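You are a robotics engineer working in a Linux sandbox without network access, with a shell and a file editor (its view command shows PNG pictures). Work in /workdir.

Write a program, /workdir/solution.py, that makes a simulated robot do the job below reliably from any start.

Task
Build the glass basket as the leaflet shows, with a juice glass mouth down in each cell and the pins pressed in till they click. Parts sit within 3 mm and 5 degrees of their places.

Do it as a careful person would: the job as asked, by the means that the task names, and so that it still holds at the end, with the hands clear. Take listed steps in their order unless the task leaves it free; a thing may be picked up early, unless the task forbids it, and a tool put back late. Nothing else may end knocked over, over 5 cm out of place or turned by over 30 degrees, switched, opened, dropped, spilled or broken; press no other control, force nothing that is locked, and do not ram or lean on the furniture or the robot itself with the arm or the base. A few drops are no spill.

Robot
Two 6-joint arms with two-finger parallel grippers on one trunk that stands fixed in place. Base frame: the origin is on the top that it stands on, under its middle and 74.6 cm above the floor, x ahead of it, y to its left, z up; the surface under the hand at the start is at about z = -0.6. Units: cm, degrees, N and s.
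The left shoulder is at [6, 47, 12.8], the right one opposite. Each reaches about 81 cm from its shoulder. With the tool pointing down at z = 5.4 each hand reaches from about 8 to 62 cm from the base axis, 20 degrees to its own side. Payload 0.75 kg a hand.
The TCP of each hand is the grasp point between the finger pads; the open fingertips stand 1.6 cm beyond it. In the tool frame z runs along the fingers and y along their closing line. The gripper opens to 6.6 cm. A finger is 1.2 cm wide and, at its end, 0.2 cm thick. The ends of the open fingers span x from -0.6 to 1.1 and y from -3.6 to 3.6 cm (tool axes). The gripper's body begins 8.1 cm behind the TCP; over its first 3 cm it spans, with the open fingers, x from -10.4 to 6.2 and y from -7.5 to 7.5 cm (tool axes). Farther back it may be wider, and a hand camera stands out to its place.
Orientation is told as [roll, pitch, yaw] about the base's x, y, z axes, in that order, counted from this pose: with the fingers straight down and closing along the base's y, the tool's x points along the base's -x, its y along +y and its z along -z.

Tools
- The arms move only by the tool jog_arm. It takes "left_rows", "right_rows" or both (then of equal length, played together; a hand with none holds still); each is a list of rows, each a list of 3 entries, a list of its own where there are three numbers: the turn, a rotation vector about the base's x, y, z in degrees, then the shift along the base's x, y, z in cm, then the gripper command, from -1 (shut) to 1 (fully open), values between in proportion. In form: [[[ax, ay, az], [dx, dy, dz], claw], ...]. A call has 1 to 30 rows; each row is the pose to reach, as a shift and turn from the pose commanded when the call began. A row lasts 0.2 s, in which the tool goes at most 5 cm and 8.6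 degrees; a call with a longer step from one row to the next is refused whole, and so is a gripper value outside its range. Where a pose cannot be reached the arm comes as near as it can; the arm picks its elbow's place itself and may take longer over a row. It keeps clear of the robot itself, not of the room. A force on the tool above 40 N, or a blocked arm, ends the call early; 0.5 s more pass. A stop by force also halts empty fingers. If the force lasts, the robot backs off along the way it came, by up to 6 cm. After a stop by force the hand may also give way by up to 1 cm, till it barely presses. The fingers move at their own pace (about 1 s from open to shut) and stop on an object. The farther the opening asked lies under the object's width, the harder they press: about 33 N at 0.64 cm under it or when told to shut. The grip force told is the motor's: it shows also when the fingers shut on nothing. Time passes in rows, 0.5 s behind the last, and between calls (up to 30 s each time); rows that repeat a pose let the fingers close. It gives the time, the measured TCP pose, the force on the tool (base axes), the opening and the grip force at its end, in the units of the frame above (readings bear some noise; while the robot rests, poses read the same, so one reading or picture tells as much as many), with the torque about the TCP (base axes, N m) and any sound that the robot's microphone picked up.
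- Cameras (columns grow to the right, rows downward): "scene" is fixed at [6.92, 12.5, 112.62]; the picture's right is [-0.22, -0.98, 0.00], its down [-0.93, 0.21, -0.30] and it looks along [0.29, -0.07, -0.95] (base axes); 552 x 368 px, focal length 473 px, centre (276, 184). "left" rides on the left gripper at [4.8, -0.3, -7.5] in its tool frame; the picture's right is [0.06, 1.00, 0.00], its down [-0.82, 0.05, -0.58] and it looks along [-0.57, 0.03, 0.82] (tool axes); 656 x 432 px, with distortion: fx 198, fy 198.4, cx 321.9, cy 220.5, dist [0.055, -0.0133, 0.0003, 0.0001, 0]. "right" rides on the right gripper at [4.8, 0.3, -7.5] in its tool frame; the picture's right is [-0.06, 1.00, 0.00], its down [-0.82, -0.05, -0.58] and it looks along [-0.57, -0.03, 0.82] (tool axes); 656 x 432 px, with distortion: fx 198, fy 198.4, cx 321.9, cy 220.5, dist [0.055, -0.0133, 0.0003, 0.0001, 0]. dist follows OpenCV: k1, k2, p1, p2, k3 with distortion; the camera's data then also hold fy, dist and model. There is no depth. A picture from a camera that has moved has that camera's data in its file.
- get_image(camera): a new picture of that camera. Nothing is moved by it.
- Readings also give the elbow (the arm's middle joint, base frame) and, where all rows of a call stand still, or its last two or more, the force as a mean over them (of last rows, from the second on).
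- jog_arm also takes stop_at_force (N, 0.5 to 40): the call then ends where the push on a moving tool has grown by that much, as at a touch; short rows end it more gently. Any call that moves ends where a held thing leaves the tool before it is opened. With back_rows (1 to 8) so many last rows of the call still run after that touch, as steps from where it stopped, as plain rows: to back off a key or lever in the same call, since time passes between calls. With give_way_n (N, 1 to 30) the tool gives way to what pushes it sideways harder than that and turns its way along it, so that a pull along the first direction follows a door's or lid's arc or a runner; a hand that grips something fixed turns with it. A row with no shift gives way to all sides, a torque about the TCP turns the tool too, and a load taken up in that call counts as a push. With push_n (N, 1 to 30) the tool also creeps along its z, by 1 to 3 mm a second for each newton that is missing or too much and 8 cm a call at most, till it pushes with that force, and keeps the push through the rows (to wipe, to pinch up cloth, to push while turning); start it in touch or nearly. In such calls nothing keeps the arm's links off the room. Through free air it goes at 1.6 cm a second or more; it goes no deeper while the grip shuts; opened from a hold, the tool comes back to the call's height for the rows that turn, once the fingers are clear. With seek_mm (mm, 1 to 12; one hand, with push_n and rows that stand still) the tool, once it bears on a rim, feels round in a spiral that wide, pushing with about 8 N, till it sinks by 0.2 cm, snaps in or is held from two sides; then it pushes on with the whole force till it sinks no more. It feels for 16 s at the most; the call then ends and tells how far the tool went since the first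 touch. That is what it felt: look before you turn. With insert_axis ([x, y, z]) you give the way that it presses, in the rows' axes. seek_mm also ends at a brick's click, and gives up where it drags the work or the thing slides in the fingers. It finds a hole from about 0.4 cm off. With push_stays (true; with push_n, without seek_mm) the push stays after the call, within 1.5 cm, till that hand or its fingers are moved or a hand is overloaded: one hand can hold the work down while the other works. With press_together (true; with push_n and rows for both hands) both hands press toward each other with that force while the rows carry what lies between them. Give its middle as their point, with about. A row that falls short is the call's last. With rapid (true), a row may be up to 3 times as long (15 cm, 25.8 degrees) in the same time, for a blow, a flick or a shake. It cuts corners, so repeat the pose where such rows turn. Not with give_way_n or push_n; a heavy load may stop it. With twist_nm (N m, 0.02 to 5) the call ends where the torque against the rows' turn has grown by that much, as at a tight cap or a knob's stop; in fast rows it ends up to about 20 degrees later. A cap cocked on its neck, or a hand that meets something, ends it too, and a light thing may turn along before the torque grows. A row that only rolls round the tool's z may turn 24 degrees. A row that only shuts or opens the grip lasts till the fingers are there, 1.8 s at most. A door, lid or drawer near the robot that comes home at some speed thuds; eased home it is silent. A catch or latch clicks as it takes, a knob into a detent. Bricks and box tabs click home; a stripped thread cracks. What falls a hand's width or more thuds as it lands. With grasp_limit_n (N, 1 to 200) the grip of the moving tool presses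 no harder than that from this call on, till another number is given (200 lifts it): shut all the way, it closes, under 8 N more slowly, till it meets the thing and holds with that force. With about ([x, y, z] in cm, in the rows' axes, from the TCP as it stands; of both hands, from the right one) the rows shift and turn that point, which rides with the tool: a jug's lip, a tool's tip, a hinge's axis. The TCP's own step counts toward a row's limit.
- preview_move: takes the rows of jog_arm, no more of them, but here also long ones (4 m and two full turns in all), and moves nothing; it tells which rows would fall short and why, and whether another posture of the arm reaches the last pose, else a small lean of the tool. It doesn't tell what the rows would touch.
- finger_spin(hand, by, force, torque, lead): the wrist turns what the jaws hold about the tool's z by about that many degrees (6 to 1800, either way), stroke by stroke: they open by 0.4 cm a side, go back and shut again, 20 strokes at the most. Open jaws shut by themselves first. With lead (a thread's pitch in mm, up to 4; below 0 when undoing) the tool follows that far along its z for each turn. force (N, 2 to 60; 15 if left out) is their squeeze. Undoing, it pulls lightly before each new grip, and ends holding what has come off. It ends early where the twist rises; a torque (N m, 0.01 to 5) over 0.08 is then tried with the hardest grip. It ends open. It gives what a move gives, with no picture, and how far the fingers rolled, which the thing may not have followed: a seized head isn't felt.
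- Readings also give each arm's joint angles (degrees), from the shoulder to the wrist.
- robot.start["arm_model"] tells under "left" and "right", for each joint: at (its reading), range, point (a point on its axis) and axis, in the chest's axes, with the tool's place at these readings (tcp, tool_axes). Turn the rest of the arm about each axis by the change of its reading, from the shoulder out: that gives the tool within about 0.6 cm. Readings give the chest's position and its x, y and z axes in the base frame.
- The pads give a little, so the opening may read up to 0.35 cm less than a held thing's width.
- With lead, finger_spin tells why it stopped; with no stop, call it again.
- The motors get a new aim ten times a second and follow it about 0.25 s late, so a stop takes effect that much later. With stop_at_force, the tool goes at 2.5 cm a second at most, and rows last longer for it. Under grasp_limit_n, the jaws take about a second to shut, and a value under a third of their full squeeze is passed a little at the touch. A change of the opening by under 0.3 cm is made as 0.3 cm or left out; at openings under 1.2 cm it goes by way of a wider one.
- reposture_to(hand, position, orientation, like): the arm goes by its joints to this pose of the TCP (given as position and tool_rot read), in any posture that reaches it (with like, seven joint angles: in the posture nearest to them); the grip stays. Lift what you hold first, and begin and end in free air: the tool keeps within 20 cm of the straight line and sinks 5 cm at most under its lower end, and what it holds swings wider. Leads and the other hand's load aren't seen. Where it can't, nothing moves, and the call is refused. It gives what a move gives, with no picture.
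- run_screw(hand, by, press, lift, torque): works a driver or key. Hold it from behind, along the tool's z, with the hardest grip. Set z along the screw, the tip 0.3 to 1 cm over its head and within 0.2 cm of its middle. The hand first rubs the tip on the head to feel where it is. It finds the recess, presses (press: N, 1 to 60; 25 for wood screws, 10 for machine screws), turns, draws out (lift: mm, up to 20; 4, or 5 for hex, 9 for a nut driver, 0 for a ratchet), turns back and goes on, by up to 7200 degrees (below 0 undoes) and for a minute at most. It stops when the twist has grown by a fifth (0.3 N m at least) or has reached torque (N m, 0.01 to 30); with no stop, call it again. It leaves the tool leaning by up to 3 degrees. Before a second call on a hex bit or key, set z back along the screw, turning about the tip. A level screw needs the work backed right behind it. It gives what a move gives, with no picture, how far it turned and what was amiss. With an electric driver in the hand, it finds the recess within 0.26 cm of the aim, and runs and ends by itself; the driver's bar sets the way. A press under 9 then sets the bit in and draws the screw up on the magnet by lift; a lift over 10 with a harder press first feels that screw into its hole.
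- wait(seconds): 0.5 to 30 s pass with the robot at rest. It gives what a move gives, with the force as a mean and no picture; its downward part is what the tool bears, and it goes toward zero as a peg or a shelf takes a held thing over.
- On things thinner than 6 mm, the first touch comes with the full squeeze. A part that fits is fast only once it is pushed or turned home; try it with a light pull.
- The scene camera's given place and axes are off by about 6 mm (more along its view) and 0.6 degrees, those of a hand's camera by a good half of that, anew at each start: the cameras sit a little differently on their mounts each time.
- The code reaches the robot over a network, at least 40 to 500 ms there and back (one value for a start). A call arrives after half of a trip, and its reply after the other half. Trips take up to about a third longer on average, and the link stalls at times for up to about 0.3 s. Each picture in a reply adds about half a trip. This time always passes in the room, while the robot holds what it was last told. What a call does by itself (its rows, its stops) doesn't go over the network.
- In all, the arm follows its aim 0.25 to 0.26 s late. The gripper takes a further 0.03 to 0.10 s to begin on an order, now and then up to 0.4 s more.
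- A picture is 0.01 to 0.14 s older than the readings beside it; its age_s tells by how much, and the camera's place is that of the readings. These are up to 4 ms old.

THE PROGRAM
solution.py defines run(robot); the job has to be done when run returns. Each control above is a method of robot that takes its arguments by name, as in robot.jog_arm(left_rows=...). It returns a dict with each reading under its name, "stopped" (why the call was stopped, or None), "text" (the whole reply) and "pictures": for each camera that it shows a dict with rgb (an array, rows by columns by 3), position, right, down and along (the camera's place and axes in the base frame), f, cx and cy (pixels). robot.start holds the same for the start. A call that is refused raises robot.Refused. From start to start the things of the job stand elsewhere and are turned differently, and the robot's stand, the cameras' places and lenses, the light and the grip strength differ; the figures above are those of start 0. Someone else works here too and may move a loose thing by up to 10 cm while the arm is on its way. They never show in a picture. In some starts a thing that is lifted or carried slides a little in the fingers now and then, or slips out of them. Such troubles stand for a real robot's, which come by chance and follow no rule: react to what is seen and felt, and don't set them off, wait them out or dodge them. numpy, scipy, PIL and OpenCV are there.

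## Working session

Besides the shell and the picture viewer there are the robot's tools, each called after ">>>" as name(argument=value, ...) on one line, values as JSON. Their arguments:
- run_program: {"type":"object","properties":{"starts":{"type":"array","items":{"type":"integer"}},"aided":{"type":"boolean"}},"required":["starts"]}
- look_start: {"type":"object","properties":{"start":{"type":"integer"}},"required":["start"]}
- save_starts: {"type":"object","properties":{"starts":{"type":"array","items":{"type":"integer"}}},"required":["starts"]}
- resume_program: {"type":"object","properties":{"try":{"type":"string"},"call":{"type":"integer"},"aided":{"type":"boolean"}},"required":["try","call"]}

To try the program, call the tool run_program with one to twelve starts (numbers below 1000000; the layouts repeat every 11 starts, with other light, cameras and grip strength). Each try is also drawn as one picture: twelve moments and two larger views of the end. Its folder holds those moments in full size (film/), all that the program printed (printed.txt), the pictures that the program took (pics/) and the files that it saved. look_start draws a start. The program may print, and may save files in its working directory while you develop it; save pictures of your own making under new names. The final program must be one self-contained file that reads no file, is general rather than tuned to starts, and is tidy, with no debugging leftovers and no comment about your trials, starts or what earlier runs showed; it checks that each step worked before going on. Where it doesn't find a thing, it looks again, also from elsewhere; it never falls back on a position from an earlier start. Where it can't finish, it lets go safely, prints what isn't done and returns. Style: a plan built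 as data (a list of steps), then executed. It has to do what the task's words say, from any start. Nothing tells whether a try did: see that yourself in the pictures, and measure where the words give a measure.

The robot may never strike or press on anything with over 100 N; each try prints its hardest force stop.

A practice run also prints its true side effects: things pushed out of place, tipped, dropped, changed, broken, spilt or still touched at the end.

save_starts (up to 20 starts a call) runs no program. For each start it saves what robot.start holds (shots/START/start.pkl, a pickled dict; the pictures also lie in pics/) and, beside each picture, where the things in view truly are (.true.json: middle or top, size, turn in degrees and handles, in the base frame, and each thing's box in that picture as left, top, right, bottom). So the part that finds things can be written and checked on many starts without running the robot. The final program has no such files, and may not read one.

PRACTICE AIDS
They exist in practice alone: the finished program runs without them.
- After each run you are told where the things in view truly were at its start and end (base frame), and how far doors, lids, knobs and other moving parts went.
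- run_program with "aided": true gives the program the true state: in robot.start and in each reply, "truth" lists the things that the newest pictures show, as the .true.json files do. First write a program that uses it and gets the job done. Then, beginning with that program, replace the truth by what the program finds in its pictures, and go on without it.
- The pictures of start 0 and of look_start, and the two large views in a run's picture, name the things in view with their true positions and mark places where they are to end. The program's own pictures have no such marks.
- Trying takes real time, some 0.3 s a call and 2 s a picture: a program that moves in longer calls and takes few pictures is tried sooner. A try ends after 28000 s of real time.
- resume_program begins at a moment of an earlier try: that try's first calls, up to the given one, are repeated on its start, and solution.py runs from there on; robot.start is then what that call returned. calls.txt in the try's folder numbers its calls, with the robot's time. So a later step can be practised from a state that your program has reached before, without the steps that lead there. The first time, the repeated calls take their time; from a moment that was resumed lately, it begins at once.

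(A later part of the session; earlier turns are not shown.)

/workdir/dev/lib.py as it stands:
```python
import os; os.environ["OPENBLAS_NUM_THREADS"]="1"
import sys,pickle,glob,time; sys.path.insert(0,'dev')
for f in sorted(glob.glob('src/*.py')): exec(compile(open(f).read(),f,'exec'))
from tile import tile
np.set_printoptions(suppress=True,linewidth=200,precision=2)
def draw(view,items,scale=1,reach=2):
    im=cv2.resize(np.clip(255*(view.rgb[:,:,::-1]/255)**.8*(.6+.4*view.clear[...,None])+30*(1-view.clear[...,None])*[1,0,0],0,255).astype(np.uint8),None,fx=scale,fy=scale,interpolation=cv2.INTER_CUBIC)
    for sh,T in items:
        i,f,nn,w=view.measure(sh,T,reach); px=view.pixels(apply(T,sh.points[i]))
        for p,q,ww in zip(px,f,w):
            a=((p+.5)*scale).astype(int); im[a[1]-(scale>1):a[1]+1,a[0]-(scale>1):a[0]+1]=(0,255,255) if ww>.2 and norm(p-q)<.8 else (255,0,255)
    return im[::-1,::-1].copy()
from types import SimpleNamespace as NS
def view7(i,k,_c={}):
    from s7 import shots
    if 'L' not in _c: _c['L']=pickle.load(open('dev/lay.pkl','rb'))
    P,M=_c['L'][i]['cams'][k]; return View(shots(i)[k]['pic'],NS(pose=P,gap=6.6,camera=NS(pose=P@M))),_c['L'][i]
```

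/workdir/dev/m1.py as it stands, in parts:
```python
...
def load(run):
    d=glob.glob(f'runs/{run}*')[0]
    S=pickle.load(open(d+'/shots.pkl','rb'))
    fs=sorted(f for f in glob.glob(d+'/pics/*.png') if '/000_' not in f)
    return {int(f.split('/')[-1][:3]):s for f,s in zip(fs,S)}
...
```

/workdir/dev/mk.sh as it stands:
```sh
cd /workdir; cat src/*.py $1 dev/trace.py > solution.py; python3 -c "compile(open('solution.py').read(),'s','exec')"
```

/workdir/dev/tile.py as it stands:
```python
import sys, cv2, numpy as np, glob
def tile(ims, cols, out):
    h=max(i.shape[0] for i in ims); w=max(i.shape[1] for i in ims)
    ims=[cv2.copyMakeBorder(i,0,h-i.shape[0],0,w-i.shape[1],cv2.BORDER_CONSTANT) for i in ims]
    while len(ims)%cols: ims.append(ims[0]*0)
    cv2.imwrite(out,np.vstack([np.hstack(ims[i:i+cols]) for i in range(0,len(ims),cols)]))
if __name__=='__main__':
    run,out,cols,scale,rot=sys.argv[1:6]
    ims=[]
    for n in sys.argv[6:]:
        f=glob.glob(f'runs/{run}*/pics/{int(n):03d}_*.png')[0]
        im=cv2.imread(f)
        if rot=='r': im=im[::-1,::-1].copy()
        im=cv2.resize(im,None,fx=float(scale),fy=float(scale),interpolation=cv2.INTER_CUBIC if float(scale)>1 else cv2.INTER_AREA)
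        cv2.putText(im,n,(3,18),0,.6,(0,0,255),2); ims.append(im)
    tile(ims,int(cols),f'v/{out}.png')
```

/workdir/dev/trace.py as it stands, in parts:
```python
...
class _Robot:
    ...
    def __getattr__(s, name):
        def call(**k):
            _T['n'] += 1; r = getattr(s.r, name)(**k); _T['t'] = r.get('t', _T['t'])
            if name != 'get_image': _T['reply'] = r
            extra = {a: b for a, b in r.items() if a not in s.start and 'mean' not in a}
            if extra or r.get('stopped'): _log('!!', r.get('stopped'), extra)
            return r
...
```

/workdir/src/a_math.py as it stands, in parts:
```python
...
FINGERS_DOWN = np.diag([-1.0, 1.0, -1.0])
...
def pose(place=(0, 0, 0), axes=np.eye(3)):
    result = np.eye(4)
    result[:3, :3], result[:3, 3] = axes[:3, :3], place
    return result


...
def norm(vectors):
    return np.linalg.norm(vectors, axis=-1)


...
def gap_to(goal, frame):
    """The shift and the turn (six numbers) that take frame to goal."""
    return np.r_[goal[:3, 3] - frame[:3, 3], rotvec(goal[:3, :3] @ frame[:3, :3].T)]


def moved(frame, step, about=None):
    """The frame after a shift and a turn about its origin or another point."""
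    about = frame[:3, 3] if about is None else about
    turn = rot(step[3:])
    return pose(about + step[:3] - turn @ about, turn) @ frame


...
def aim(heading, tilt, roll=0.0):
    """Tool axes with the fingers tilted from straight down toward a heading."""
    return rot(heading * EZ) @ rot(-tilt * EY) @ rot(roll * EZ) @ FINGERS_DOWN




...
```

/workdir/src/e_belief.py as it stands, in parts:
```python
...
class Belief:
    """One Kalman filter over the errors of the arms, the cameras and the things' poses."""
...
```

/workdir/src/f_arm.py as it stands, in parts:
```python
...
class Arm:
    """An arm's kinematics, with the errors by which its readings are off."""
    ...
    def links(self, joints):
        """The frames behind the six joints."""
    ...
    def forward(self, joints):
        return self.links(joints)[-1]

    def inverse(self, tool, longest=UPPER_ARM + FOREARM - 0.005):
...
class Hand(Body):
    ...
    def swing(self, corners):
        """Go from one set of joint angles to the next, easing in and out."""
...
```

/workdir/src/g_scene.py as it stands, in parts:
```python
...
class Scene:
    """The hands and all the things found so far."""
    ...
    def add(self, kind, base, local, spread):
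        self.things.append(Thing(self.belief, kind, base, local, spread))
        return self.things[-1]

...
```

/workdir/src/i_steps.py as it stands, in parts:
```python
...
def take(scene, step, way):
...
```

View /workdir/start0/pics/000_scene.png

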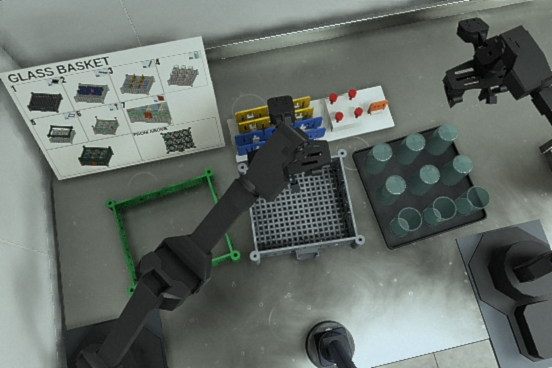

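```bash
cd /workdir && mkdir -p bak && cp -r src bak/src_008 && cat > dev/t6.py <<'E'
from lib import *
for r in sys.argv[1:]:
    M=pickle.load(open(f'runs/{r}/trace.pkl','rb'))['moves']
    print(r)
    for m in M:
        if not m['free']: continue
        p=m['path']; 
        d=p[-1]-m['q0']
        print(m['n'],m['side'][0],len(p),'d',d[:3],'slack0',m['slack'][:3],'err',(m['q']-p[-1])[:3],'|',d[4].round(2),m['slack'][4].round(2),(m['q']-p[-1])[4].round(2))
E
python3 dev/t6.py 008_start8 | head -70; head -30 runs/008_start8/calls.txt | cut -c1-300
```

```text
008_start8
3 l 11 d [ 29.36 -31.35  24.27] slack0 [0. 0. 0.] err [ 0.92  0.22 -0.84] | 1.39 0.0 1.27
5 l 9 d [-3.91 -0.13  0.76] slack0 [ 0.2  -0.65  0.5 ] err [-0.52 -0.09  0.08] | -1.18 0.25 -0.19
7 l 15 d [19.44  9.65 -9.77] slack0 [-0.2  -0.65  0.5 ] err [ 0.27  1.08 -0.61] | 2.73 -0.25 0.76
9 l 9 d [-34.13  -2.82   2.7 ] slack0 [ 0.2   0.65 -0.5 ] err [-1.1  -0.25  0.07] | 4.17 0.25 0.71
11 l 9 d [23.38  1.57 14.97] slack0 [-0.2  -0.65  0.5 ] err [0.25 0.34 0.29] | -45.38 0.25 -0.04
13 l 14 d [-43.68  11.51 -30.55] slack0 [0.2  0.65 0.5 ] err [ 0.05  0.54 -0.72] | 22.9 -0.25 0.05
15 l 9 d [ 8.87 15.12 -4.32] slack0 [-0.2   0.65 -0.5 ] err [ 0.07 -0.19  1.12] | -23.86 0.25 -0.77
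17 l 15 d [ 36.02 -32.35  31.5 ] slack0 [ 0.2   0.65 -0.5 ] err [ 0.14  0.83 -2.26] | 29.2 -0.25 2.29
19 r 20 d [ -6.81 -23.92  23.35] slack0 [0. 0. 0.] err [-0.68  0.65 -0.42] | -30.85 0.0 1.23
21 r 16 d [ 13.05  39.05 -38.21] slack0 [-0.2  -0.65  0.5 ] err [ 0.4   0.67 -0.12] | 4.71 -0.25 0.56
23 r 16 d [-11.9  -40.93  39.46] slack0 [ 0.2   0.65 -0.5 ] err [-1.21  0.68 -1.91] | -5.94 0.25 2.34
24 l 14 d [-20.09  47.54 -34.39] slack0 [ 0.2  -0.65  0.5 ] err [-0.09  0.16  1.28] | -23.33 0.25 -0.64
27 l 2 d [-0.19 -0.12  1.12] slack0 [-0.19  0.73 -0.68] err [-0.09  0.04  0.9 ] | -2.44 -0.01 -0.6
28 l 2 d [ 0.09 -0.04 -0.91] slack0 [-0.2  -0.65  0.5 ] err [ 0.01  0.03 -0.22] | 0.62 -0.25 0.19
29 l 5 d [-0.01  1.45  2.67] slack0 [ 0.04 -0.65 -0.5 ] err [ 0.13 -0.65  0.21] | -3.99 0.25 0.04
30 l 2 d [-0.13  0.66 -0.22] slack0 [0.04 0.65 0.5 ] err [ 0.13  0.22 -0.31] | -0.02 -0.25 0.02
31 l 2 d [-0.13 -0.22  0.31] slack0 [-0.2   0.65 -0.5 ] err [-0.03  0.15 -0.08] | -0.02 -0.25 -0.14
33 l 6 d [-0.   -1.9  -3.29] slack0 [-0.03 -0.64  0.33] err [0.01 0.33 0.26] | 5.02 -0.25 -0.1
34 l 17 d [-23.38 -27.08  33.76] slack0 [-0.03 -0.65 -0.5 ] err [-0.34 -0.54 -1.01] | -9.63 0.25 1.06
35 l 3 d [0.36 0.56 0.97] slack0 [-0.2   0.65  0.5 ] err [ 0.26 -0.02  0.1 ] | -0.97 -0.25 0.12
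36 l 2 d [-0.26  0.02 -0.1 ] slack0 [0.2  0.65 0.5 ] err [-0.19  0.06  0.09] | -0.12 -0.25 -0.2
39 l 4 d [0.32 0.98 3.  ] slack0 [-0.2   0.65 -0.18] err [-0.15 -0.2   0.05] | -4.36 -0.25 0.05
45 l 7 d [-0.   -3.73 -3.17] slack0 [-0.17  1.46  0.61] err [ 0.21  0.19 -0.36] | 6.69 -0.48 0.17
48 r 6 d [ 20.19   3.93 -10.71] slack0 [-0.2  -0.65  0.5 ] err [ 0.59  0.39 -0.01] | 2.89 -0.25 0.04
49 l 15 d [ 25.43  30.23 -50.95] slack0 [-0.16 -0.67 -0.19] err [ 0.19 -0.26  1.47] | 25.17 -0.19 -1.25
52 l 3 d [0.03 0.06 1.72] slack0 [ 0.22  0.45 -0.09] err [-0.01 -0.08  0.37] | -2.06 -0.03 0.05
53 l 5 d [0.01 1.28 2.45] slack0 [0.22 0.48 0.5 ] err [ 0.09  0.37 -0.98] | -3.91 -0.25 0.91
54 l 2 d [-0.09 -0.36  0.96] slack0 [0.22 0.65 0.5 ] err [-0.13  0.38  0.19] | -0.89 -0.25 -0.45
55 l 2 d [ 0.13 -0.38 -0.19] slack0 [-0.03 -0.65  0.5 ] err [ 0.09 -0.01  0.01] | 0.46 -0.25 -0.09
57 l 6 d [-0.   -1.43 -3.94] slack0 [ 0.2 -0.7 -0.1] err [-0.17  0.82 -1.39] | 5.15 -0.19 0.74
58 l 13 d [-18.11 -27.45  37.24] slack0 [ 0.2  -0.65 -0.5 ] err [-0.42 -0.32 -0.51] | -12.2 0.25 0.38
61 l 4 d [-0.27  2.54 -0.2 ] slack0 [-0.2  -0.65  0.5 ] err [ 0.18 -0.82  0.56] | 0.18 -0.25 -0.36
62 l 2 d [-0.18  0.82 -0.56] slack0 [-0.2   0.65 -0.25] err [-0.1   0.04 -0.04] | 0.36 0.05 -0.01
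68 l 6 d [-0.   -3.12 -3.43] slack0 [-0.19  1.46 -0.14] err [ 0.03  0.05 -0.01] | 6.36 -0.17 0.34
71 l 14 d [ 20.82  29.72 -50.4 ] slack0 [-0.17 -0.55 -0.48] err [ 0.35  0.44 -0.67] | 21.41 0.25 -0.39
74 l 3 d [-0.16  0.49  1.47] slack0 [ 0.19  0.71 -0.67] err [-0.22 -0.03  0.56] | -0.89 -0.02 0.3
75 l 2 d [ 0.21  0.03 -0.55] slack0 [-0.07  0.65  0.5 ] err [ 0.02  0.46 -1.01] | -0.32 -0.25 -0.19
76 l 2 d [-0.02 -0.46  1.02] slack0 [ 0.2   0.65 -0.5 ] err [0.08 0.42 0.7 ] | 0.18 -0.25 0.2
77 l 3 d [-0.09 -0.42 -0.69] slack0 [ 0.19 -0.65  0.5 ] err [ 0.1   0.15 -1.08] | -0.22 0.25 0.18
78 l 5 d [-0.1   0.51  4.82] slack0 [ 0.09 -0.65 -0.5 ] err [-0.16 -0.45  2.04] | -4.4 -0.24 -0.68
79 l 3 d [ 0.15  0.45 -2.02] slack0 [0.04 0.65 0.5 ] err [-0.18 -0.22 -1.54] | 0.65 -0.25 0.85
80 l 3 d [0.18 0.22 1.55] slack0 [ 0.13  0.65 -0.5 ] err [ 0.11 -0.17  1.19] | -0.86 0.25 -0.58
81 l 2 d [-0.12  0.17 -1.18] slack0 [0.19 0.65 0.5 ] err [-0.27 -0.23 -0.04] | 0.57 -0.25 -0.21
82 l 2 d [0.27 0.23 0.04] slack0 [-0.19  0.65 -0.5 ] err [ 0.27  0.06 -0.4 ] | 0.21 0.25 0.45
84 l 6 d [-0.   -0.64 -5.28] slack0 [ 0.21  0.61 -0.25] err [-0.03  0.49 -0.94] | 5.68 0.08 0.17
85 l 24 d [-36.1  -38.4   56.06] slack0 [ 0.21 -0.65 -0.5 ] err [-0.61  0.7  -1.4 ] | -10.43 0.25 2.63
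86 l 2 d [ 0.62 -0.66  1.35] slack0 [-0.2   0.65  0.5 ] err [ 0.3   0.19 -0.28] | -2.56 -0.25 0.37
88 l 4 d [-0.32  0.62  3.06] slack0 [ 0.2  -0.65  0.5 ] err [-0.23 -0.27  0.14] | -3.81 -0.25 0.23
89 l 2 d [ 0.23  0.28 -0.15] slack0 [-0.2   0.65  0.5 ] err [-0.05 -0.08  0.09] | -0.23 -0.25 -0.41
90 l 2 d [ 0.05  0.08 -0.09] slack0 [ 0.2   0.65 -0.5 ] err [ 0.08  0.09 -0.37] | 0.4 -0.25 0.37
96 l 7 d [-0.   -3.54 -3.29] slack0 [0.29 1.45 0.12] err [ 0.24 -0.02 -0.04] | 6.24 -0.16 -0.14
99 r 6 d [-19.19  -4.92  12.57] slack0 [ 0.2   0.65 -0.5 ] err [-0.23 -0.6   0.31] | -5.41 0.25 0.13
100 l 24 d [ 39.43  38.76 -63.45] slack0 [ 0.3  -0.75 -0.03] err [ 0.22  2.01 -2.67] | 12.98 -0.16 2.52
103 l 2 d [-0.08 -2.75  6.68] slack0 [0.21 0.29 0.24] err [ 0.08  0.98 -0.58] | -5.4 -0.32 0.7
104 l 2 d [-0.08 -0.97  0.57] slack0 [ 0.05 -0.65  0.5 ] err [-0.19  0.28 -0.21] | -0.7 -0.25 -0.09
105 l 2 d [ 0.19 -0.28  0.2 ] slack0 [-0.07 -0.65  0.5 ] err [ 0.23 -0.5   0.96] | 0.1 -0.25 -0.38
106 l 2 d [-0.23  0.5  -0.96] slack0 [ 0.2  -0.65  0.5 ] err [-0.3  -0.45  0.1 ] | 0.38 0.07 -0.09
107 l 5 d [0.3  1.23 3.37] slack0 [-0.2   0.65 -0.5 ] err [ 0.1  -0.34 -0.18] | -3.74 0.25 0.04
108 l 2 d [-0.1   0.35  0.17] slack0 [0.14 0.65 0.5 ] err [-0.09 -0.32  0.87] | -0.03 -0.25 -0.56
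109 l 2 d [ 0.09  0.32 -0.87] slack0 [-0.1   0.65  0.5 ] err [-0.09  0.18 -0.97] | 0.56 -0.25 0.7
110 l 2 d [ 0.09 -0.18  0.97] slack0 [ 0.07  0.65 -0.5 ] err [0.03 0.28 0.04] | -0.7 0.25 -0.06
111 l 2 d [-0.03 -0.28 -0.04] slack0 [ 0.14 -0.65  0.5 ] err [ 0.04  0.36 -0.44] | 0.06 -0.25 0.45
113 l 6 d [-0.   -1.01 -4.58] slack0 [ 0.13 -0.48 -0.42] err [ 0.13  0.54 -1.22] | 5.02 0.84 0.4
114 l 25 d [-45.8  -27.74  41.08] slack0 [ 0.13 -0.65 -0.5 ] err [-0.81  1.03 -2.6 ] | -0.4 0.25 4.18
115 l 2 d [ 0.82 -1.04  2.65] slack0 [-0.2   0.65  0.5 ] err [ 0.48  0.42 -0.24] | -4.26 -0.25 -0.08
116 l 2 d [-0.48 -0.42  0.24] slack0 [ 0.2  -0.65  0.5 ] err [-0.41  0.33 -0.26] | 0.08 -0.25 0.02
117 l 2 d [ 0.41 -0.33  0.26] slack0 [-0.2  -0.65  0.5 ] err [ 0.15 -0.19  0.29] | -0.02 -0.02 -0.07
120 l 4 d [-0.02  1.33  0.82] slack0 [ 0.2  -0.65  0.5 ] err [ 0.16 -0.52  0.27] | -1.45 -0.03 -0.14
121 l 2 d [-0.16  0.52 -0.26] slack0 [0.2  0.65 0.5 ] err [-0.25  0.35 -0.57] | 0.13 -0.25 0.33
1 0.1 s get_image
2 0.3 s get_image
3 3.4 s jog_arm
4 3.5 s get_image
5 7.7 s jog_arm
6 7.8 s get_image
7 13.9 s jog_arm
8 14.0 s get_image
9 19.0 s jog_arm
10 19.1 s get_image
11 24.2 s jog_arm
12 24.3 s get_image
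13 28.6 s jog_arm
14 28.7 s get_image
15 32.7 s jog_arm
16 32.8 s get_image
17 39.1 s jog_arm
18 39.2 s get_image
19 44.7 s jog_arm
20 44.8 s get_image
21 51.2 s jog_arm
22 51.3 s get_image
23 56.0 s jog_arm
24 59.5 s jog_arm
25 59.6 s get_image
26 62.9 s jog_arm
27 63.9 s jog_arm
28 64.9 s jog_arm
29 66.5 s jog_arm
30 67.5 s jog_arm
```

```bash
cd /workdir && cat > dev/t6.py <<'E'
from lib import *
def series(r,side):
    M=[m for m in pickle.load(open(f'runs/{r}/trace.pkl','rb'))['moves'] if m['side']==side]
    st=pickle.load(open('shots/0/start.pkl','rb'))
    arm=Arm(Belief(),np.add(st["chest position"], st["arm_model"][side]["point"][1]))
    C=arm.forward(M[0]['q0']); C=pose(C[:3,3],FINGERS_DOWN); out=[]
    for m in M:
        last,slack=m['q0'],m['slack']; c0=arm.forward(last+slack); cs=[arm.inverse(C)]
        for j in m['path']:
            step=j-last; slack=slack+np.minimum(np.abs(step)/.12,1)**2*(m['play']*np.sign(step)-slack); last=j
            cs.append(arm.inverse(moved(C,gap_to(arm.forward(j+slack),c0))))
        C=moved(C,gap_to(arm.forward(last+slack),c0))
        out.append(dict(m,cs=np.array(cs),C=C,R=arm.forward(m['q']),arm=arm))
    return out
if __name__=='__main__':
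  for m in series(sys.argv[1],sys.argv[2]):
    cs=m['cs']; e=cs[-1]-m['q']; dq=m['q']-m['q0']; dl=cs[-1]-cs[max(0,len(cs)-4)]
    print(f"{m['n']:3d} {len(cs)-1:2d} {'L' if m['load'] else ' '} q{m['q'][1]:4.0f}{m['q'][2]:4.0f}",' | '.join(f"{dl[j]:5.2f} {dq[j]:6.2f} e{e[j]:5.2f}" for j in (0,1,2,4)))
E
python3 dev/t6.py 008_start8 left | head -90
```

```text
  3 11   q -15  94  2.87  30.27 e-0.08 | -2.93 -31.13 e-1.10 |  2.24  23.43 e 1.60 |  0.24   2.65 e-1.37
  5  9   q -15  95 -0.62  -4.43 e-0.37 |  0.02  -0.22 e-0.81 |  0.07   0.85 e 1.35 | -0.11  -1.37 e-1.40
  7 15   q  -5  84  0.97  19.71 e 0.05 |  0.50  10.73 e-0.43 | -0.50 -10.38 e 0.80 |  0.17   3.49 e-1.36
  9  9   q  -8  87 -5.07 -35.23 e-0.07 | -0.27  -3.07 e-0.79 |  0.25   2.77 e 0.92 |  0.82   4.88 e-1.00
 11  9   q  -6 102  3.40  23.63 e-0.00 |  0.28   1.92 e 0.38 |  2.19  15.26 e 0.72 | -6.68 -45.41 e-1.72
 13 14   q   6  71 -2.50 -43.63 e-0.28 |  0.65  12.05 e-0.23 | -1.74 -31.27 e 0.52 |  1.32  22.95 e-1.10
 15  9   q  21  68  1.29   8.94 e-0.01 |  2.24  14.93 e 0.03 | -0.61  -3.20 e-0.31 | -3.51 -24.62 e-1.08
 17 15   q -10  97  1.76  36.16 e 0.29 | -1.54 -31.52 e-1.34 |  1.52  29.24 e 1.94 |  1.52  31.49 e-1.14
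 24 14   q  37  64 -1.16 -20.17 e-0.29 |  2.73  47.70 e-0.10 | -1.96 -33.12 e-0.03 | -1.35 -23.97 e-1.65
 26  3   q  37  64  0.00  -0.01 e-0.28 |  0.00  -0.08 e-0.02 |  0.00   0.18 e-0.21 |  0.00  -0.24 e-1.41
 27  2   q  37  66 -0.21  -0.29 e-0.21 | -1.48  -0.09 e-1.41 |  2.27   2.02 e 0.04 | -2.67  -3.04 e-1.04
 28  2   q  37  65  0.34   0.10 e 0.03 |  0.03  -0.00 e-1.38 | -1.99  -1.13 e-0.83 |  1.13   0.81 e-0.72
 29  5   q  38  68 -0.00   0.12 e-0.10 |  0.73   0.80 e 0.38 |  1.34   2.88 e 0.26 | -2.00  -3.95 e-1.36
 30  2   q  39  67 -0.37   0.00 e-0.47 |  0.67   0.88 e 0.18 | -1.23  -0.53 e-0.44 | -0.02   0.00 e-1.39
 31  2   q  39  68 -0.13  -0.16 e-0.44 | -1.50  -0.07 e-1.26 |  1.28   0.23 e 0.61 | -0.01  -0.16 e-1.24
 32  3   q  39  68  0.00  -0.17 e-0.27 |  0.00  -0.01 e-1.25 |  0.00   0.17 e 0.44 |  0.00  -0.00 e-1.23
 33  6 L q  37  65  0.00   0.01 e-0.28 | -0.66  -1.56 e-1.51 | -1.49  -3.03 e-0.79 |  2.08   4.92 e-0.58
 34 17 L q  10  98 -0.00 -23.72 e-0.17 |  1.33 -27.62 e 0.36 |  4.10  32.74 e 0.73 | -5.34  -8.57 e-1.65
 35  3 L q  10  99  0.76   0.62 e-0.03 |  0.55   0.54 e 0.38 |  0.96   1.06 e 0.62 | -0.97  -0.85 e-1.77
 36  2 L q  10  99 -0.66  -0.45 e-0.24 |  0.03   0.08 e 0.33 | -0.79  -0.01 e-0.15 | -0.13  -0.32 e-1.58
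 39  4 L q  11 102  0.30   0.17 e 0.30 |  0.67   0.78 e 0.50 |  1.99   3.05 e 0.51 | -2.91  -4.30 e-1.64
 40  5 L q  12 104  0.08   0.18 e 0.27 |  0.82   1.52 e 0.57 |  0.84   1.93 e 0.31 | -1.56  -3.19 e-1.59
 41  4 L q  14 105 -0.03   0.05 e 0.17 |  0.92   1.18 e 0.68 |  0.73   1.32 e 0.33 | -1.67  -2.42 e-1.72
 42  5 L q  15 106 -0.06  -0.06 e 0.10 |  0.81   1.66 e 0.43 |  0.47   0.77 e 0.74 | -1.29  -2.30 e-1.94
 43  5 L q  16 107 -0.02   0.07 e 0.00 |  0.86   0.86 e 1.29 |  0.66   1.24 e 0.67 | -1.55  -2.73 e-2.01
 44  3 L q  16 107  0.00   0.07 e-0.06 |  0.00   0.00 e 1.29 |  0.00   0.01 e 0.66 |  0.00  -0.15 e-1.86
 45  7   q  13 103  0.00   0.21 e-0.27 | -1.15  -3.55 e-0.96 | -1.17  -3.53 e-0.13 |  2.25   6.85 e-1.33
 46  3   q  13 103  0.00  -0.02 e-0.26 |  0.00   0.02 e-0.98 |  0.00  -0.31 e 0.19 |  0.00   0.44 e-1.77
 49 15   q  43  54  2.02  25.62 e-0.05 |  2.58  29.97 e 0.35 | -3.62 -49.47 e-1.03 |  1.41  23.91 e-0.34
 51  3   q  43  53  0.00  -0.02 e-0.02 |  0.00   0.20 e 0.15 |  0.00  -0.41 e-0.63 |  0.00   0.28 e-0.62
 52  3   q  43  55  0.03   0.02 e-0.02 |  0.04  -0.02 e 0.21 |  2.40   2.09 e-0.32 | -2.32  -2.01 e-0.93
 53  5   q  44  57  0.00   0.10 e-0.11 |  0.64   1.65 e-0.10 |  1.23   1.48 e 0.85 | -1.96  -3.00 e-1.92
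 54  2   q  44  58 -0.34  -0.22 e-0.22 | -1.61   0.02 e-1.73 |  0.89   1.15 e 0.59 | -0.87  -1.34 e-1.45
 55  2   q  44  58  0.36   0.22 e-0.08 | -0.33  -0.39 e-1.67 | -1.27  -0.18 e-0.50 |  0.98   0.37 e-0.84
 56  3   q  44  57  0.00   0.00 e-0.08 |  0.00   0.05 e-1.72 |  0.00  -0.40 e-0.09 |  0.00   0.44 e-1.28
 57  6 L q  43  52  0.00  -0.17 e 0.09 | -0.41  -0.61 e-2.31 | -1.86  -5.33 e 0.57 |  2.19   5.89 e-1.43
 58 13 L q  16  89 -2.14 -18.53 e-0.00 | -3.18 -27.77 e-1.70 |  5.10  36.72 e 0.99 | -2.18 -11.82 e-1.56
 61  4 L q  17  89 -0.18  -0.09 e-0.19 |  1.68   1.72 e 0.33 | -0.75   0.36 e-0.20 |  0.32  -0.17 e-0.93
 62  2 L q  18  89 -0.18  -0.29 e-0.08 |  0.82   0.86 e 0.28 | -0.81  -0.60 e-0.41 |  0.56   0.35 e-0.72
 63  5 L q  19  90  0.08  -0.07 e 0.16 |  0.54   1.15 e 0.17 |  0.97   1.66 e 0.93 | -1.48  -2.65 e-1.54
 64  5 L q  20  92  0.12   0.21 e 0.20 |  0.49   0.85 e 0.35 |  0.87   1.75 e 0.65 | -1.37  -2.40 e-1.58
 65  5 L q  21  93 -0.02  -0.01 e 0.17 |  0.64   1.05 e 0.43 |  0.65   1.53 e 0.45 | -1.36  -2.80 e-1.18
 66  5 L q  22  95 -0.01   0.22 e-0.07 |  0.82   0.81 e 1.04 |  0.53   1.75 e 0.02 | -1.29  -2.69 e-1.15
 67  3 L q  22  95  0.00   0.01 e-0.09 |  0.00   0.01 e 1.03 |  0.00  -0.02 e 0.04 |  0.00   0.03 e-1.18
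 68  6   q  19  92  0.00   0.03 e-0.12 | -1.14  -3.07 e-1.06 | -1.52  -3.43 e-0.40 |  2.59   6.70 e-1.07
 69  3   q  19  92  0.00  -0.02 e-0.09 |  0.00  -0.10 e-0.96 |  0.00  -0.02 e-0.37 |  0.00   0.00 e-1.08
 71 14   q  49  41 -0.00  21.17 e-0.13 |  3.17  30.15 e-0.23 | -0.77 -51.07 e 0.53 | -2.31  21.02 e-1.39
 73  3   q  49  41  0.00   0.01 e-0.14 |  0.00  -0.06 e-0.16 |  0.00   0.17 e 0.37 |  0.00  -0.23 e-1.16
 74  3   q  50  43 -0.42  -0.38 e-0.17 |  0.43   0.46 e-0.19 |  2.62   2.03 e 0.95 | -1.12  -0.59 e-1.68
 75  2   q  50  41  0.48   0.23 e 0.07 |  0.06   0.49 e-0.62 | -1.58  -1.56 e 0.93 | -0.33  -0.51 e-1.50
 76  2   q  50  43 -0.04   0.06 e-0.02 | -1.71  -0.04 e-2.28 |  1.88   1.71 e 1.10 |  0.75   0.38 e-1.13
 77  3   q  50  41 -0.20   0.01 e-0.23 | -0.29  -0.27 e-2.30 | -1.86  -1.77 e 1.01 | -0.66  -0.04 e-1.75
 78  5   q  50  48 -0.08  -0.26 e-0.12 |  0.66   0.05 e-0.67 |  2.27   6.86 e 0.19 | -2.14  -5.08 e-1.17
 79  3   q  50  45  0.24  -0.04 e 0.16 |  0.58   0.23 e-0.32 | -3.23  -3.56 e 0.53 |  1.21   1.50 e-1.46
 80  3   q  50  47  0.23   0.29 e 0.09 |  0.20   0.04 e-0.17 |  2.55   2.73 e 0.35 | -1.35  -1.44 e-1.37
 81  2   q  50  46 -0.49  -0.39 e-0.01 |  0.24  -0.06 e 0.13 | -2.28  -1.22 e-0.72 |  1.11   0.36 e-0.62
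 82  2   q  50  46  0.66   0.54 e 0.11 |  0.22   0.29 e 0.06 |  0.16  -0.36 e-0.19 |  0.21   0.65 e-1.06
 83  3   q  50  46  0.00  -0.01 e 0.13 |  0.00   0.04 e 0.02 |  0.00  -0.13 e-0.06 |  0.00   0.17 e-1.23
 84  6 L q  50  39  0.00  -0.03 e 0.16 | -0.07  -0.15 e-1.58 | -2.46  -6.22 e 0.36 |  2.43   5.85 e-1.12
 85 24 L q  12  94  0.00 -36.71 e-0.05 |  1.24 -37.70 e 0.47 |  4.13  54.67 e 0.16 | -5.00  -7.80 e-0.79
 86  2 L q  12  95  1.01   0.92 e 0.04 | -1.93  -0.47 e-0.99 |  1.34   1.06 e 0.44 | -2.57  -2.19 e-1.18
 88  4 L q  12  98 -0.29  -0.56 e-0.11 |  0.43   0.35 e 0.53 |  2.04   3.20 e 0.34 | -2.54  -3.58 e-1.41
 89  2 L q  13  98  0.62   0.18 e 0.33 |  0.29   0.20 e 0.62 | -1.15  -0.06 e-0.75 | -0.24  -0.64 e-1.01
 90  2 L q  13  98  0.05   0.13 e 0.25 |  0.07   0.16 e 0.53 | -0.09  -0.46 e-0.38 |  0.91   0.77 e-0.88
 91  5 L q  14 100 -0.06  -0.05 e 0.18 |  0.63   1.05 e 0.69 |  1.08   2.58 e 0.25 | -1.62  -3.54 e-1.09
 92  4 L q  15 102 -0.03  -0.10 e 0.23 |  0.92   1.10 e 0.79 |  0.66   1.54 e 0.09 | -1.40  -2.54 e-0.92
 93  4 L q  16 103  0.04   0.01 e 0.29 |  1.06   1.28 e 0.83 |  0.45   1.28 e 0.05 | -1.26  -2.38 e-0.87
 94  5 L q  17 104  0.02  -0.00 e 0.34 |  0.97   1.16 e 1.29 |  0.31   0.97 e 0.31 | -1.05  -2.15 e-1.32
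 95  3 L q  17 104  0.00   0.00 e 0.34 |  0.00  -0.04 e 1.33 |  0.00   0.06 e 0.24 |  0.00  -0.07 e-1.25
 96  7   q  14 101  0.00   0.24 e 0.09 | -1.09  -3.56 e-0.73 | -1.21  -3.32 e-0.34 |  2.10   6.10 e-0.74
 97  3   q  14 100  0.00  -0.02 e 0.11 |  0.00   0.10 e-0.83 |  0.00  -0.47 e 0.13 |  0.00   0.41 e-1.15
100 24   q  55  34 -0.00  39.65 e-0.00 |  4.61  40.78 e 0.16 | -3.73 -66.12 e-0.69 | -0.80  15.49 e-1.03
102  3   q  55  34  0.00  -0.01 e 0.01 |  0.00   0.36 e-0.20 |  0.00  -0.74 e 0.05 |  0.00   0.07 e-1.11
103  2   q  53  40 -0.24   0.01 e-0.25 | -3.68  -1.76 e-2.11 |  6.94   6.10 e 0.89 | -5.33  -4.70 e-1.75
104  2   q  52  40 -0.20  -0.28 e-0.16 | -0.89  -0.70 e-2.31 |  0.43   0.36 e 0.96 | -0.64  -0.79 e-1.60
105  2   q  52  41  0.46   0.43 e-0.14 | -0.27  -0.78 e-1.80 |  0.17   1.16 e-0.03 |  0.44  -0.28 e-0.89
106  2   q  52  40 -0.63  -0.53 e-0.23 |  1.75   0.06 e-0.11 | -1.85  -0.86 e-1.03 |  0.51   0.29 e-0.66
107  5   q  53  43  0.24   0.40 e 0.00 |  0.61   0.89 e-0.03 |  1.70   3.20 e 0.65 | -1.87  -3.70 e-1.40
108  2   q  53  45 -0.34  -0.19 e-0.15 |  0.33   0.03 e 0.27 |  0.20   1.04 e-0.19 | -0.04  -0.59 e-0.85
109  2   q  53  43  0.26   0.00 e 0.11 |  0.38   0.51 e 0.14 | -1.97  -1.85 e-0.32 |  1.10   1.26 e-1.01
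110  2   q  53  44  0.16   0.12 e 0.14 | -1.46   0.09 e-1.41 |  1.93   1.01 e 0.60 | -1.18  -0.76 e-1.43
111  2   q  53  43 -0.06   0.01 e 0.08 | -0.26   0.08 e-1.75 | -0.17  -0.48 e 0.92 |  0.21   0.52 e-1.74
112  3   q  53  44  0.00  -0.02 e 0.09 |  0.00  -0.17 e-1.58 |  0.00   0.82 e 0.10 |  0.00  -0.95 e-0.79
113  6 L q  53  38  0.00   0.13 e-0.04 | -0.21  -0.47 e-2.11 | -2.21  -5.80 e 0.90 |  2.17   5.42 e-1.66
114 25 L q  26  77 -0.00 -46.61 e 0.12 |  0.81 -26.70 e 0.57 |  6.37  38.48 e 0.06 | -6.12   3.78 e-1.07
115  2 L q  25  79  1.22   1.30 e 0.03 | -2.31  -0.62 e-1.12 |  2.65   2.41 e 0.30 | -4.27  -4.34 e-1.00
116  2 L q  25  79 -0.88  -0.89 e 0.05 | -0.41  -0.09 e-1.44 |  0.23  -0.02 e 0.54 |  0.31   0.11 e-0.80
117  2 L q  25  80  0.81   0.56 e 0.30 | -0.32  -0.52 e-1.25 |  0.24   0.55 e 0.23 | -0.02  -0.10 e-0.72
120  4 L q  26  81 -0.01   0.14 e 0.14 |  0.87   0.81 e 0.50 |  0.57   1.10 e 0.06 | -0.97  -1.59 e-0.82
121  2 L q  26  80 -0.55  -0.41 e 0.00 |  0.52   0.87 e 0.16 | -1.27  -0.84 e-0.37 |  0.62   0.47 e-0.67
```

```bash
cd /workdir && cat > dev/e5.py <<'E'

def run(robot):
    import pickle
    sc=Scene(robot); h=sc.left; L=[]
    def rec(tag,r): 
        h.take(r); L.append((tag,r['t'],h.arm.joints.copy(),r['left_joint angles'],r['left_position'],r['left_tool_rot'],r['left_ft_force']))
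    for p,t in (((36,10,20),15),((56,10,18),25)):
        h.swing([h.arm.inverse(pose(p,aim(-40,t)))])
        Z=[[0,0,0],[0,0,0],1]
        for i in range(4): rec('wait',robot.wait(seconds=.5))
        for i in range(8): rec('zero1',robot.jog_arm(left_rows=[Z]))
        for i in range(2): rec('wait',robot.wait(seconds=.5))
        for i in range(8): rec('zero5',robot.jog_arm(left_rows=[Z]*5))
        for i in range(4): rec('other',robot.jog_arm(right_rows=[Z]*3))
        for s in (1,-1):
            for i in range(10): rec(f'z{s}',robot.jog_arm(left_rows=[[[0,0,0],[0,0,.3*s],1]]))
    r=robot.jog_arm(left_rows=[Z]); print(r['text']); print({k:v for k,v in r.items() if k not in('text','pictures')})
    pickle.dump(L,open('L.pkl','wb'))
E
sed -i "s/if a not in s.start and 'mean' not in a}/if a not in s.start and 'mean' not in a and a != 'taken' and 'allow' not in a}/" dev/trace.py; sh dev/mk.sh dev/e5.py
```

```text
(no output)
```

>>> run_program(starts=[8])

```text
start 8: the program ran to its end; ended at 101 s after 95 calls; force stops 0; side effects: none; picture: runs/009_start8/film.png
truly, at the start (base frame, cm): 
truly, at the end (base frame, cm): 
t: 100.5
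left_position: [56.27, 9.95, 16.0]
left_tool_rot: [-0.6, -23.5, -39.4]
left_ft_force: [12.3, -8.7, 2.3]
left_mean force: [12.46, -9.25, 2.9]
left_wrist_torque: [0.2, 0.1, -0.01]
left_finger_gap: 6.59
left_finger_force: 0.0
left_joint angles: [35.7, 42.7, 0.0, 40.5, 2.2, 73.4, -4.0]
left_elbow: [26.09, 32.6, 30.81]
right_position: [31.69, -15.43, 21.98]
right_tool_rot: [-0.7, 0.4, 0.3]
right_ft_force: [-1.2, -0.7, -0.1]
right_mean force: [-0.38, -0.68, 0.04]
right_wrist_torque: [0.02, -0.02, 0.02]
right_finger_gap: 6.59
right_finger_force: 0.0
right_joint angles: [50.9, 9.8, 0.0, 79.0, 0.0, 92.0, 50.6]
right_elbow: [12.9, -38.48, 41.31]
left joints allow a turn about the tool's z of: [170.0, -180.0]
chest position: [-0.0, -0.0, 12.8]
chest axes: [[1.0, 0.0, 0.0], [0.0, 1.0, 0.0], [0.0, 0.0, 1.0]]
{'stopped': None, 't': 100.5, 'left_position': [56.27, 9.95, 16.0], 'left_tool_rot': [-0.6, -23.5, -39.4], 'left_ft_force': [12.3, -8.7, 2.3], 'left_mean force': [12.46, -9.25, 2.9], 'left_wrist_torque': [0.2, 0.1, -0.01], 'left_finger_gap': 6.59, 'left_finger_force': 0.0, 'left_joint angles': [35.7, 42.7, 0.0, 40.5, 2.2, 73.4, -4.0], 'left_elbow': [26.09, 32.6, 30.81], 'right_position': [31.69, -15.43, 21.98], 'right_tool_rot': [-0.7, 0.4, 0.3], 'right_ft_force': [-1.2, -0.7, -0.1], 'right_mean force': [-0.38, -0.68, 0.04], 'right_wrist_torque': [0.02, -0.02, 0.02], 'right_finger_gap': 6.59, 'right_finger_force': 0.0, 'right_joint angles': [50.9, 9.8, 0.0, 79.0, 0.0, 92.0, 50.6], 'right_elbow': [12.9, -38.48, 41.31], "left joints allow a turn about the tool's z of": [170.0, -180.0], 'chest position': [-0.0, -0.0, 12.8], 'chest axes': [[1.0, 0.0, 0.0], [0.0, 1.0, 0.0], [0.0, 0.0, 1.0]]}
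```

```bash
cd /workdir && python3 -c "
import pickle,numpy as np
np.set_printoptions(suppress=True,precision=2)
L=pickle.load(open('runs/009_start8/L.pkl','rb'))
for l in L[:26:1]+L[46:]: print(l[0],l[2][[0,1,2,4]],[l[3][k] for k in (1,3,5)],l[4],l[6][2])"
```

```text
wait [-51.97  13.17  79.95  73.07] [13.3, 79.9, 73.1] [35.84, 10.16, 19.6] 0.5
wait [-51.97  13.17  79.95  73.07] [13.3, 79.9, 73.1] [35.84, 10.16, 19.6] 1.8
wait [-51.98  13.16  79.97  73.06] [13.3, 79.9, 73.1] [35.83, 10.16, 19.6] 2.2
wait [-51.98  13.16  79.97  73.06] [13.3, 79.9, 73.1] [35.83, 10.16, 19.6] 1.8
zero1 [-51.98  13.16  79.97  73.06] [13.3, 79.9, 73.1] [35.83, 10.16, 19.6] 1.1
zero1 [-51.98  13.16  79.97  73.06] [13.3, 79.9, 73.1] [35.83, 10.16, 19.6] 2.2
zero1 [-51.98  13.16  79.97  73.06] [13.3, 79.9, 73.1] [35.83, 10.16, 19.6] 2.1
zero1 [-51.98  13.16  79.97  73.06] [13.3, 79.9, 73.1] [35.83, 10.16, 19.6] 1.7
zero1 [-51.98  13.16  79.97  73.06] [13.3, 79.9, 73.1] [35.83, 10.16, 19.6] 1.8
zero1 [-51.98  13.16  79.97  73.06] [13.3, 79.9, 73.1] [35.83, 10.16, 19.6] 1.8
zero1 [-51.98  13.16  79.97  73.06] [13.3, 79.9, 73.1] [35.83, 10.16, 19.6] 2.3
zero1 [-51.98  13.16  79.97  73.06] [13.3, 79.9, 73.1] [35.83, 10.16, 19.6] 2.8
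wait [-51.98  13.16  79.97  73.06] [13.3, 79.9, 73.1] [35.83, 10.16, 19.6] 1.0
wait [-51.98  13.16  79.97  73.06] [13.3, 79.9, 73.1] [35.83, 10.16, 19.6] 2.1
zero5 [-51.98  13.16  79.97  73.06] [13.3, 79.9, 73.1] [35.83, 10.16, 19.6] 1.7
zero5 [-51.98  13.16  79.97  73.06] [13.3, 79.9, 73.1] [35.83, 10.16, 19.6] 1.6
zero5 [-51.98  13.16  79.97  73.06] [13.3, 79.9, 73.1] [35.83, 10.16, 19.6] 0.7
zero5 [-51.98  13.16  79.97  73.06] [13.3, 79.9, 73.1] [35.83, 10.16, 19.6] 0.7
zero5 [-51.98  13.16  79.97  73.06] [13.3, 79.9, 73.1] [35.83, 10.16, 19.6] 2.2
zero5 [-51.97  13.15  79.99  73.06] [13.3, 79.9, 73.1] [35.83, 10.17, 19.6] 2.1
zero5 [-51.97  13.15  79.99  73.06] [13.3, 79.9, 73.1] [35.83, 10.17, 19.6] 2.4
zero5 [-51.97  13.15  79.99  73.06] [13.3, 79.9, 73.1] [35.83, 10.17, 19.6] 1.8
other [-51.97  13.15  79.99  73.06] [13.3, 79.9, 73.1] [35.83, 10.17, 19.6] 1.6
other [-51.97  13.15  79.99  73.06] [13.3, 79.9, 73.1] [35.83, 10.17, 19.6] 1.3
other [-51.97  13.15  79.99  73.06] [13.3, 79.9, 73.1] [35.83, 10.17, 19.6] 0.8
other [-51.97  13.15  79.99  73.06] [13.3, 79.9, 73.1] [35.83, 10.17, 19.6] 1.4
wait [-35.87  41.1   40.46  73.92] [41.3, 40.3, 74.0] [56.01, 9.99, 17.68] -1.9
wait [-35.87  41.1   40.46  73.92] [41.3, 40.3, 74.0] [56.01, 9.99, 17.68] -1.9
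wait [-35.87  41.1   40.46  73.92] [41.3, 40.3, 74.0] [56.01, 9.99, 17.68] -1.9
wait [-35.87  41.1   40.46  73.92] [41.3, 40.3, 74.0] [56.01, 9.99, 17.68] -2.3
zero1 [-35.87  41.1   40.46  73.92] [41.3, 40.3, 74.0] [56.01, 9.99, 17.68] -2.7
zero1 [-35.87  41.1   40.46  73.92] [41.3, 40.3, 74.0] [56.01, 9.99, 17.68] -2.7
zero1 [-35.87  41.1   40.46  73.92] [41.3, 40.3, 74.0] [56.01, 9.99, 17.68] -2.8
zero1 [-35.87  41.1   40.46  73.92] [41.3, 40.3, 74.0] [56.01, 9.99, 17.68] -2.3
zero1 [-35.87  41.1   40.46  73.92] [41.3, 40.3, 74.0] [56.01, 9.99, 17.68] -2.5
zero1 [-35.87  41.1   40.46  73.92] [41.3, 40.3, 74.0] [56.01, 9.99, 17.68] -2.8
zero1 [-35.87  41.1   40.46  73.92] [41.3, 40.3, 74.0] [56.01, 9.99, 17.68] -2.1
zero1 [-35.87  41.1   40.46  73.92] [41.3, 40.3, 74.0] [56.01, 9.99, 17.68] -2.5
wait [-35.87  41.1   40.46  73.92] [41.3, 40.3, 74.0] [56.01, 9.99, 17.68] -3.2
wait [-35.87  41.1   40.46  73.92] [41.3, 40.3, 74.0] [56.01, 9.99, 17.68] -1.9
zero5 [-35.87  41.1   40.46  73.92] [41.3, 40.3, 74.0] [56.01, 9.99, 17.68] -3.3
zero5 [-35.87  41.1   40.46  73.92] [41.3, 40.3, 74.0] [56.01, 9.99, 17.68] -2.1
zero5 [-35.87  41.1   40.46  73.92] [41.3, 40.3, 74.0] [56.01, 9.99, 17.68] -2.0
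zero5 [-35.87  41.1   40.46  73.92] [41.3, 40.3, 74.0] [56.01, 9.99, 17.68] -2.3
zero5 [-35.87  41.1   40.46  73.92] [41.3, 40.3, 74.0] [56.01, 9.99, 17.68] -1.9
zero5 [-35.87  41.1   40.46  73.92] [41.3, 40.3, 74.0] [56.01, 9.99, 17.68] -3.2
zero5 [-35.87  41.1   40.46  73.92] [41.3, 40.3, 74.0] [56.01, 9.99, 17.68] -1.9
zero5 [-35.87  41.1   40.46  73.92] [41.3, 40.3, 74.0] [56.01, 9.99, 17.68] -3.3
other [-35.87  41.1   40.46  73.92] [41.3, 40.3, 74.0] [56.01, 9.99, 17.68] -2.3
other [-35.87  41.1   40.46  73.92] [41.3, 40.3, 74.0] [56.01, 9.99, 17.68] -2.8
other [-35.87  41.1   40.46  73.92] [41.3, 40.3, 74.0] [56.01, 9.99, 17.68] -2.5
other [-35.87  41.1   40.46  73.92] [41.3, 40.3, 74.0] [56.01, 9.99, 17.68] -2.7
z1 [-35.84  41.32  39.54  74.11] [41.5, 39.3, 74.3] [56.16, 9.9, 18.02] -3.9
z1 [-35.87  41.45  38.63  75.  ] [41.6, 38.5, 75.0] [56.1, 9.92, 18.36] -3.4
z1 [-35.88  41.82  37.48  75.77] [41.9, 37.4, 75.8] [56.13, 9.88, 18.6] -4.5
z1 [-35.88  41.88  36.94  76.25] [41.9, 36.9, 76.2] [56.11, 9.9, 18.82] -4.5
z1 [-35.88  41.93  36.55  76.7 ] [42.0, 36.6, 76.7] [56.06, 9.92, 18.96] -4.0
z1 [-35.85  42.43  34.71  77.94] [42.5, 34.7, 77.9] [56.11, 9.92, 19.45] -4.8
z1 [-35.85  42.46  33.93  78.69] [42.6, 33.8, 78.8] [56.04, 9.96, 19.82] -4.9
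z1 [-35.81  42.91  32.58  79.5 ] [43.1, 32.4, 79.6] [56.11, 9.96, 20.1] -4.1
z1 [-35.74  43.8   30.46  80.83] [43.9, 30.4, 80.8] [56.21, 9.97, 20.32] -3.2
z1 [-35.73  44.43  28.63  82.02] [44.5, 28.5, 82.1] [56.23, 9.97, 20.64] -5.1
z-1 [-35.74  44.75  29.19  81.54] [44.7, 29.4, 81.4] [56.31, 9.91, 20.0] 3.4
z-1 [-35.75  44.63  30.98  80.47] [44.8, 30.9, 80.5] [56.3, 9.89, 19.12] 3.9
z-1 [-35.74  44.71  32.44  79.43] [44.8, 32.5, 79.3] [56.36, 9.88, 18.23] 3.0
z-1 [-35.76  43.94  34.58  78.06] [44.2, 34.3, 78.2] [56.29, 9.92, 17.87] 4.1
z-1 [-35.74  44.09  34.84  77.65] [44.2, 34.8, 77.6] [56.37, 9.88, 17.59] 3.3
z-1 [-35.75  43.42  36.69  76.47] [43.5, 36.6, 76.5] [56.29, 9.93, 17.28] 4.1
z-1 [-35.74  43.22  37.53  75.84] [43.3, 37.5, 75.8] [56.28, 9.93, 17.04] 3.9
z-1 [-35.73  42.8   39.04  74.74] [43.0, 38.7, 74.9] [56.25, 9.96, 16.65] 2.4
z-1 [-35.76  42.62  39.95  74.01] [42.7, 40.0, 73.9] [56.23, 9.94, 16.35] 1.2
z-1 [-35.74  42.59  40.64  73.35] [42.7, 40.5, 73.4] [56.27, 9.94, 16.02] 2.9
```

```bash
cd /workdir && cat > dev/t7.py <<'E'
from t6 import *
for r in sys.argv[1:]:
  for side in ('left','right'):
    S=series(r,side)
    if len(S)<25: continue
    arm=S[0]['arm']; print(r,side,len(S))
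    for j in range(6):
        X=[];Y=[]
        for m in S:
            cs=m['cs']; dl=(cs[-1]-cs[max(0,len(cs)-4)])[j]; dq=(m['q']-m['q0'])[j]
            if m['free'] and abs(dq)>.3 and dl*dq>0:
                L=arm.links(m['q']); reach=norm((L[4][:3,3]-arm.shoulder)[:2])
                g=(reach-45)/15
                X.append([1,g,np.sign(dl),np.sign(dl)*g]); Y.append((cs[-1]-m['q'])[j])
        X=np.array(X);Y=np.array(Y)
        if len(Y)<8: continue
        w=np.linalg.lstsq(X,Y,rcond=None)[0]; print('  ',j,len(Y),w,(X@w-Y).std().round(2))
E
python3 dev/t7.py 008_start8 008_start0
```

```text
008_start8 left 100
   0 30 [-0.04  0.02  0.08 -0.04] 0.13
   1 42 [-0.63 -0.37  0.78  0.21] 0.3
   2 61 [ 0.28 -0.15  0.36 -0.22] 0.53
   3 43 [ 0.09 -0.07  0.14 -0.1 ] 0.19
   4 55 [-1.2   0.01  0.18 -0.01] 0.33
   5 54 [-0.25  0.16  0.25 -0.24] 0.39
008_start0 right 25
   0 13 [ 0.   -0.01  0.12 -0.06] 0.07
   1 12 [-0.81 -0.38  0.85  0.26] 0.15
   2 18 [ 0.14 -0.36  0.33  0.05] 0.33
   3 17 [ 0.35 -0.23  0.1  -0.03] 0.31
   4 19 [-0.86  0.17  0.04  0.09] 0.24
   5 15 [-0.29  0.08  0.17 -0.33] 0.32
```

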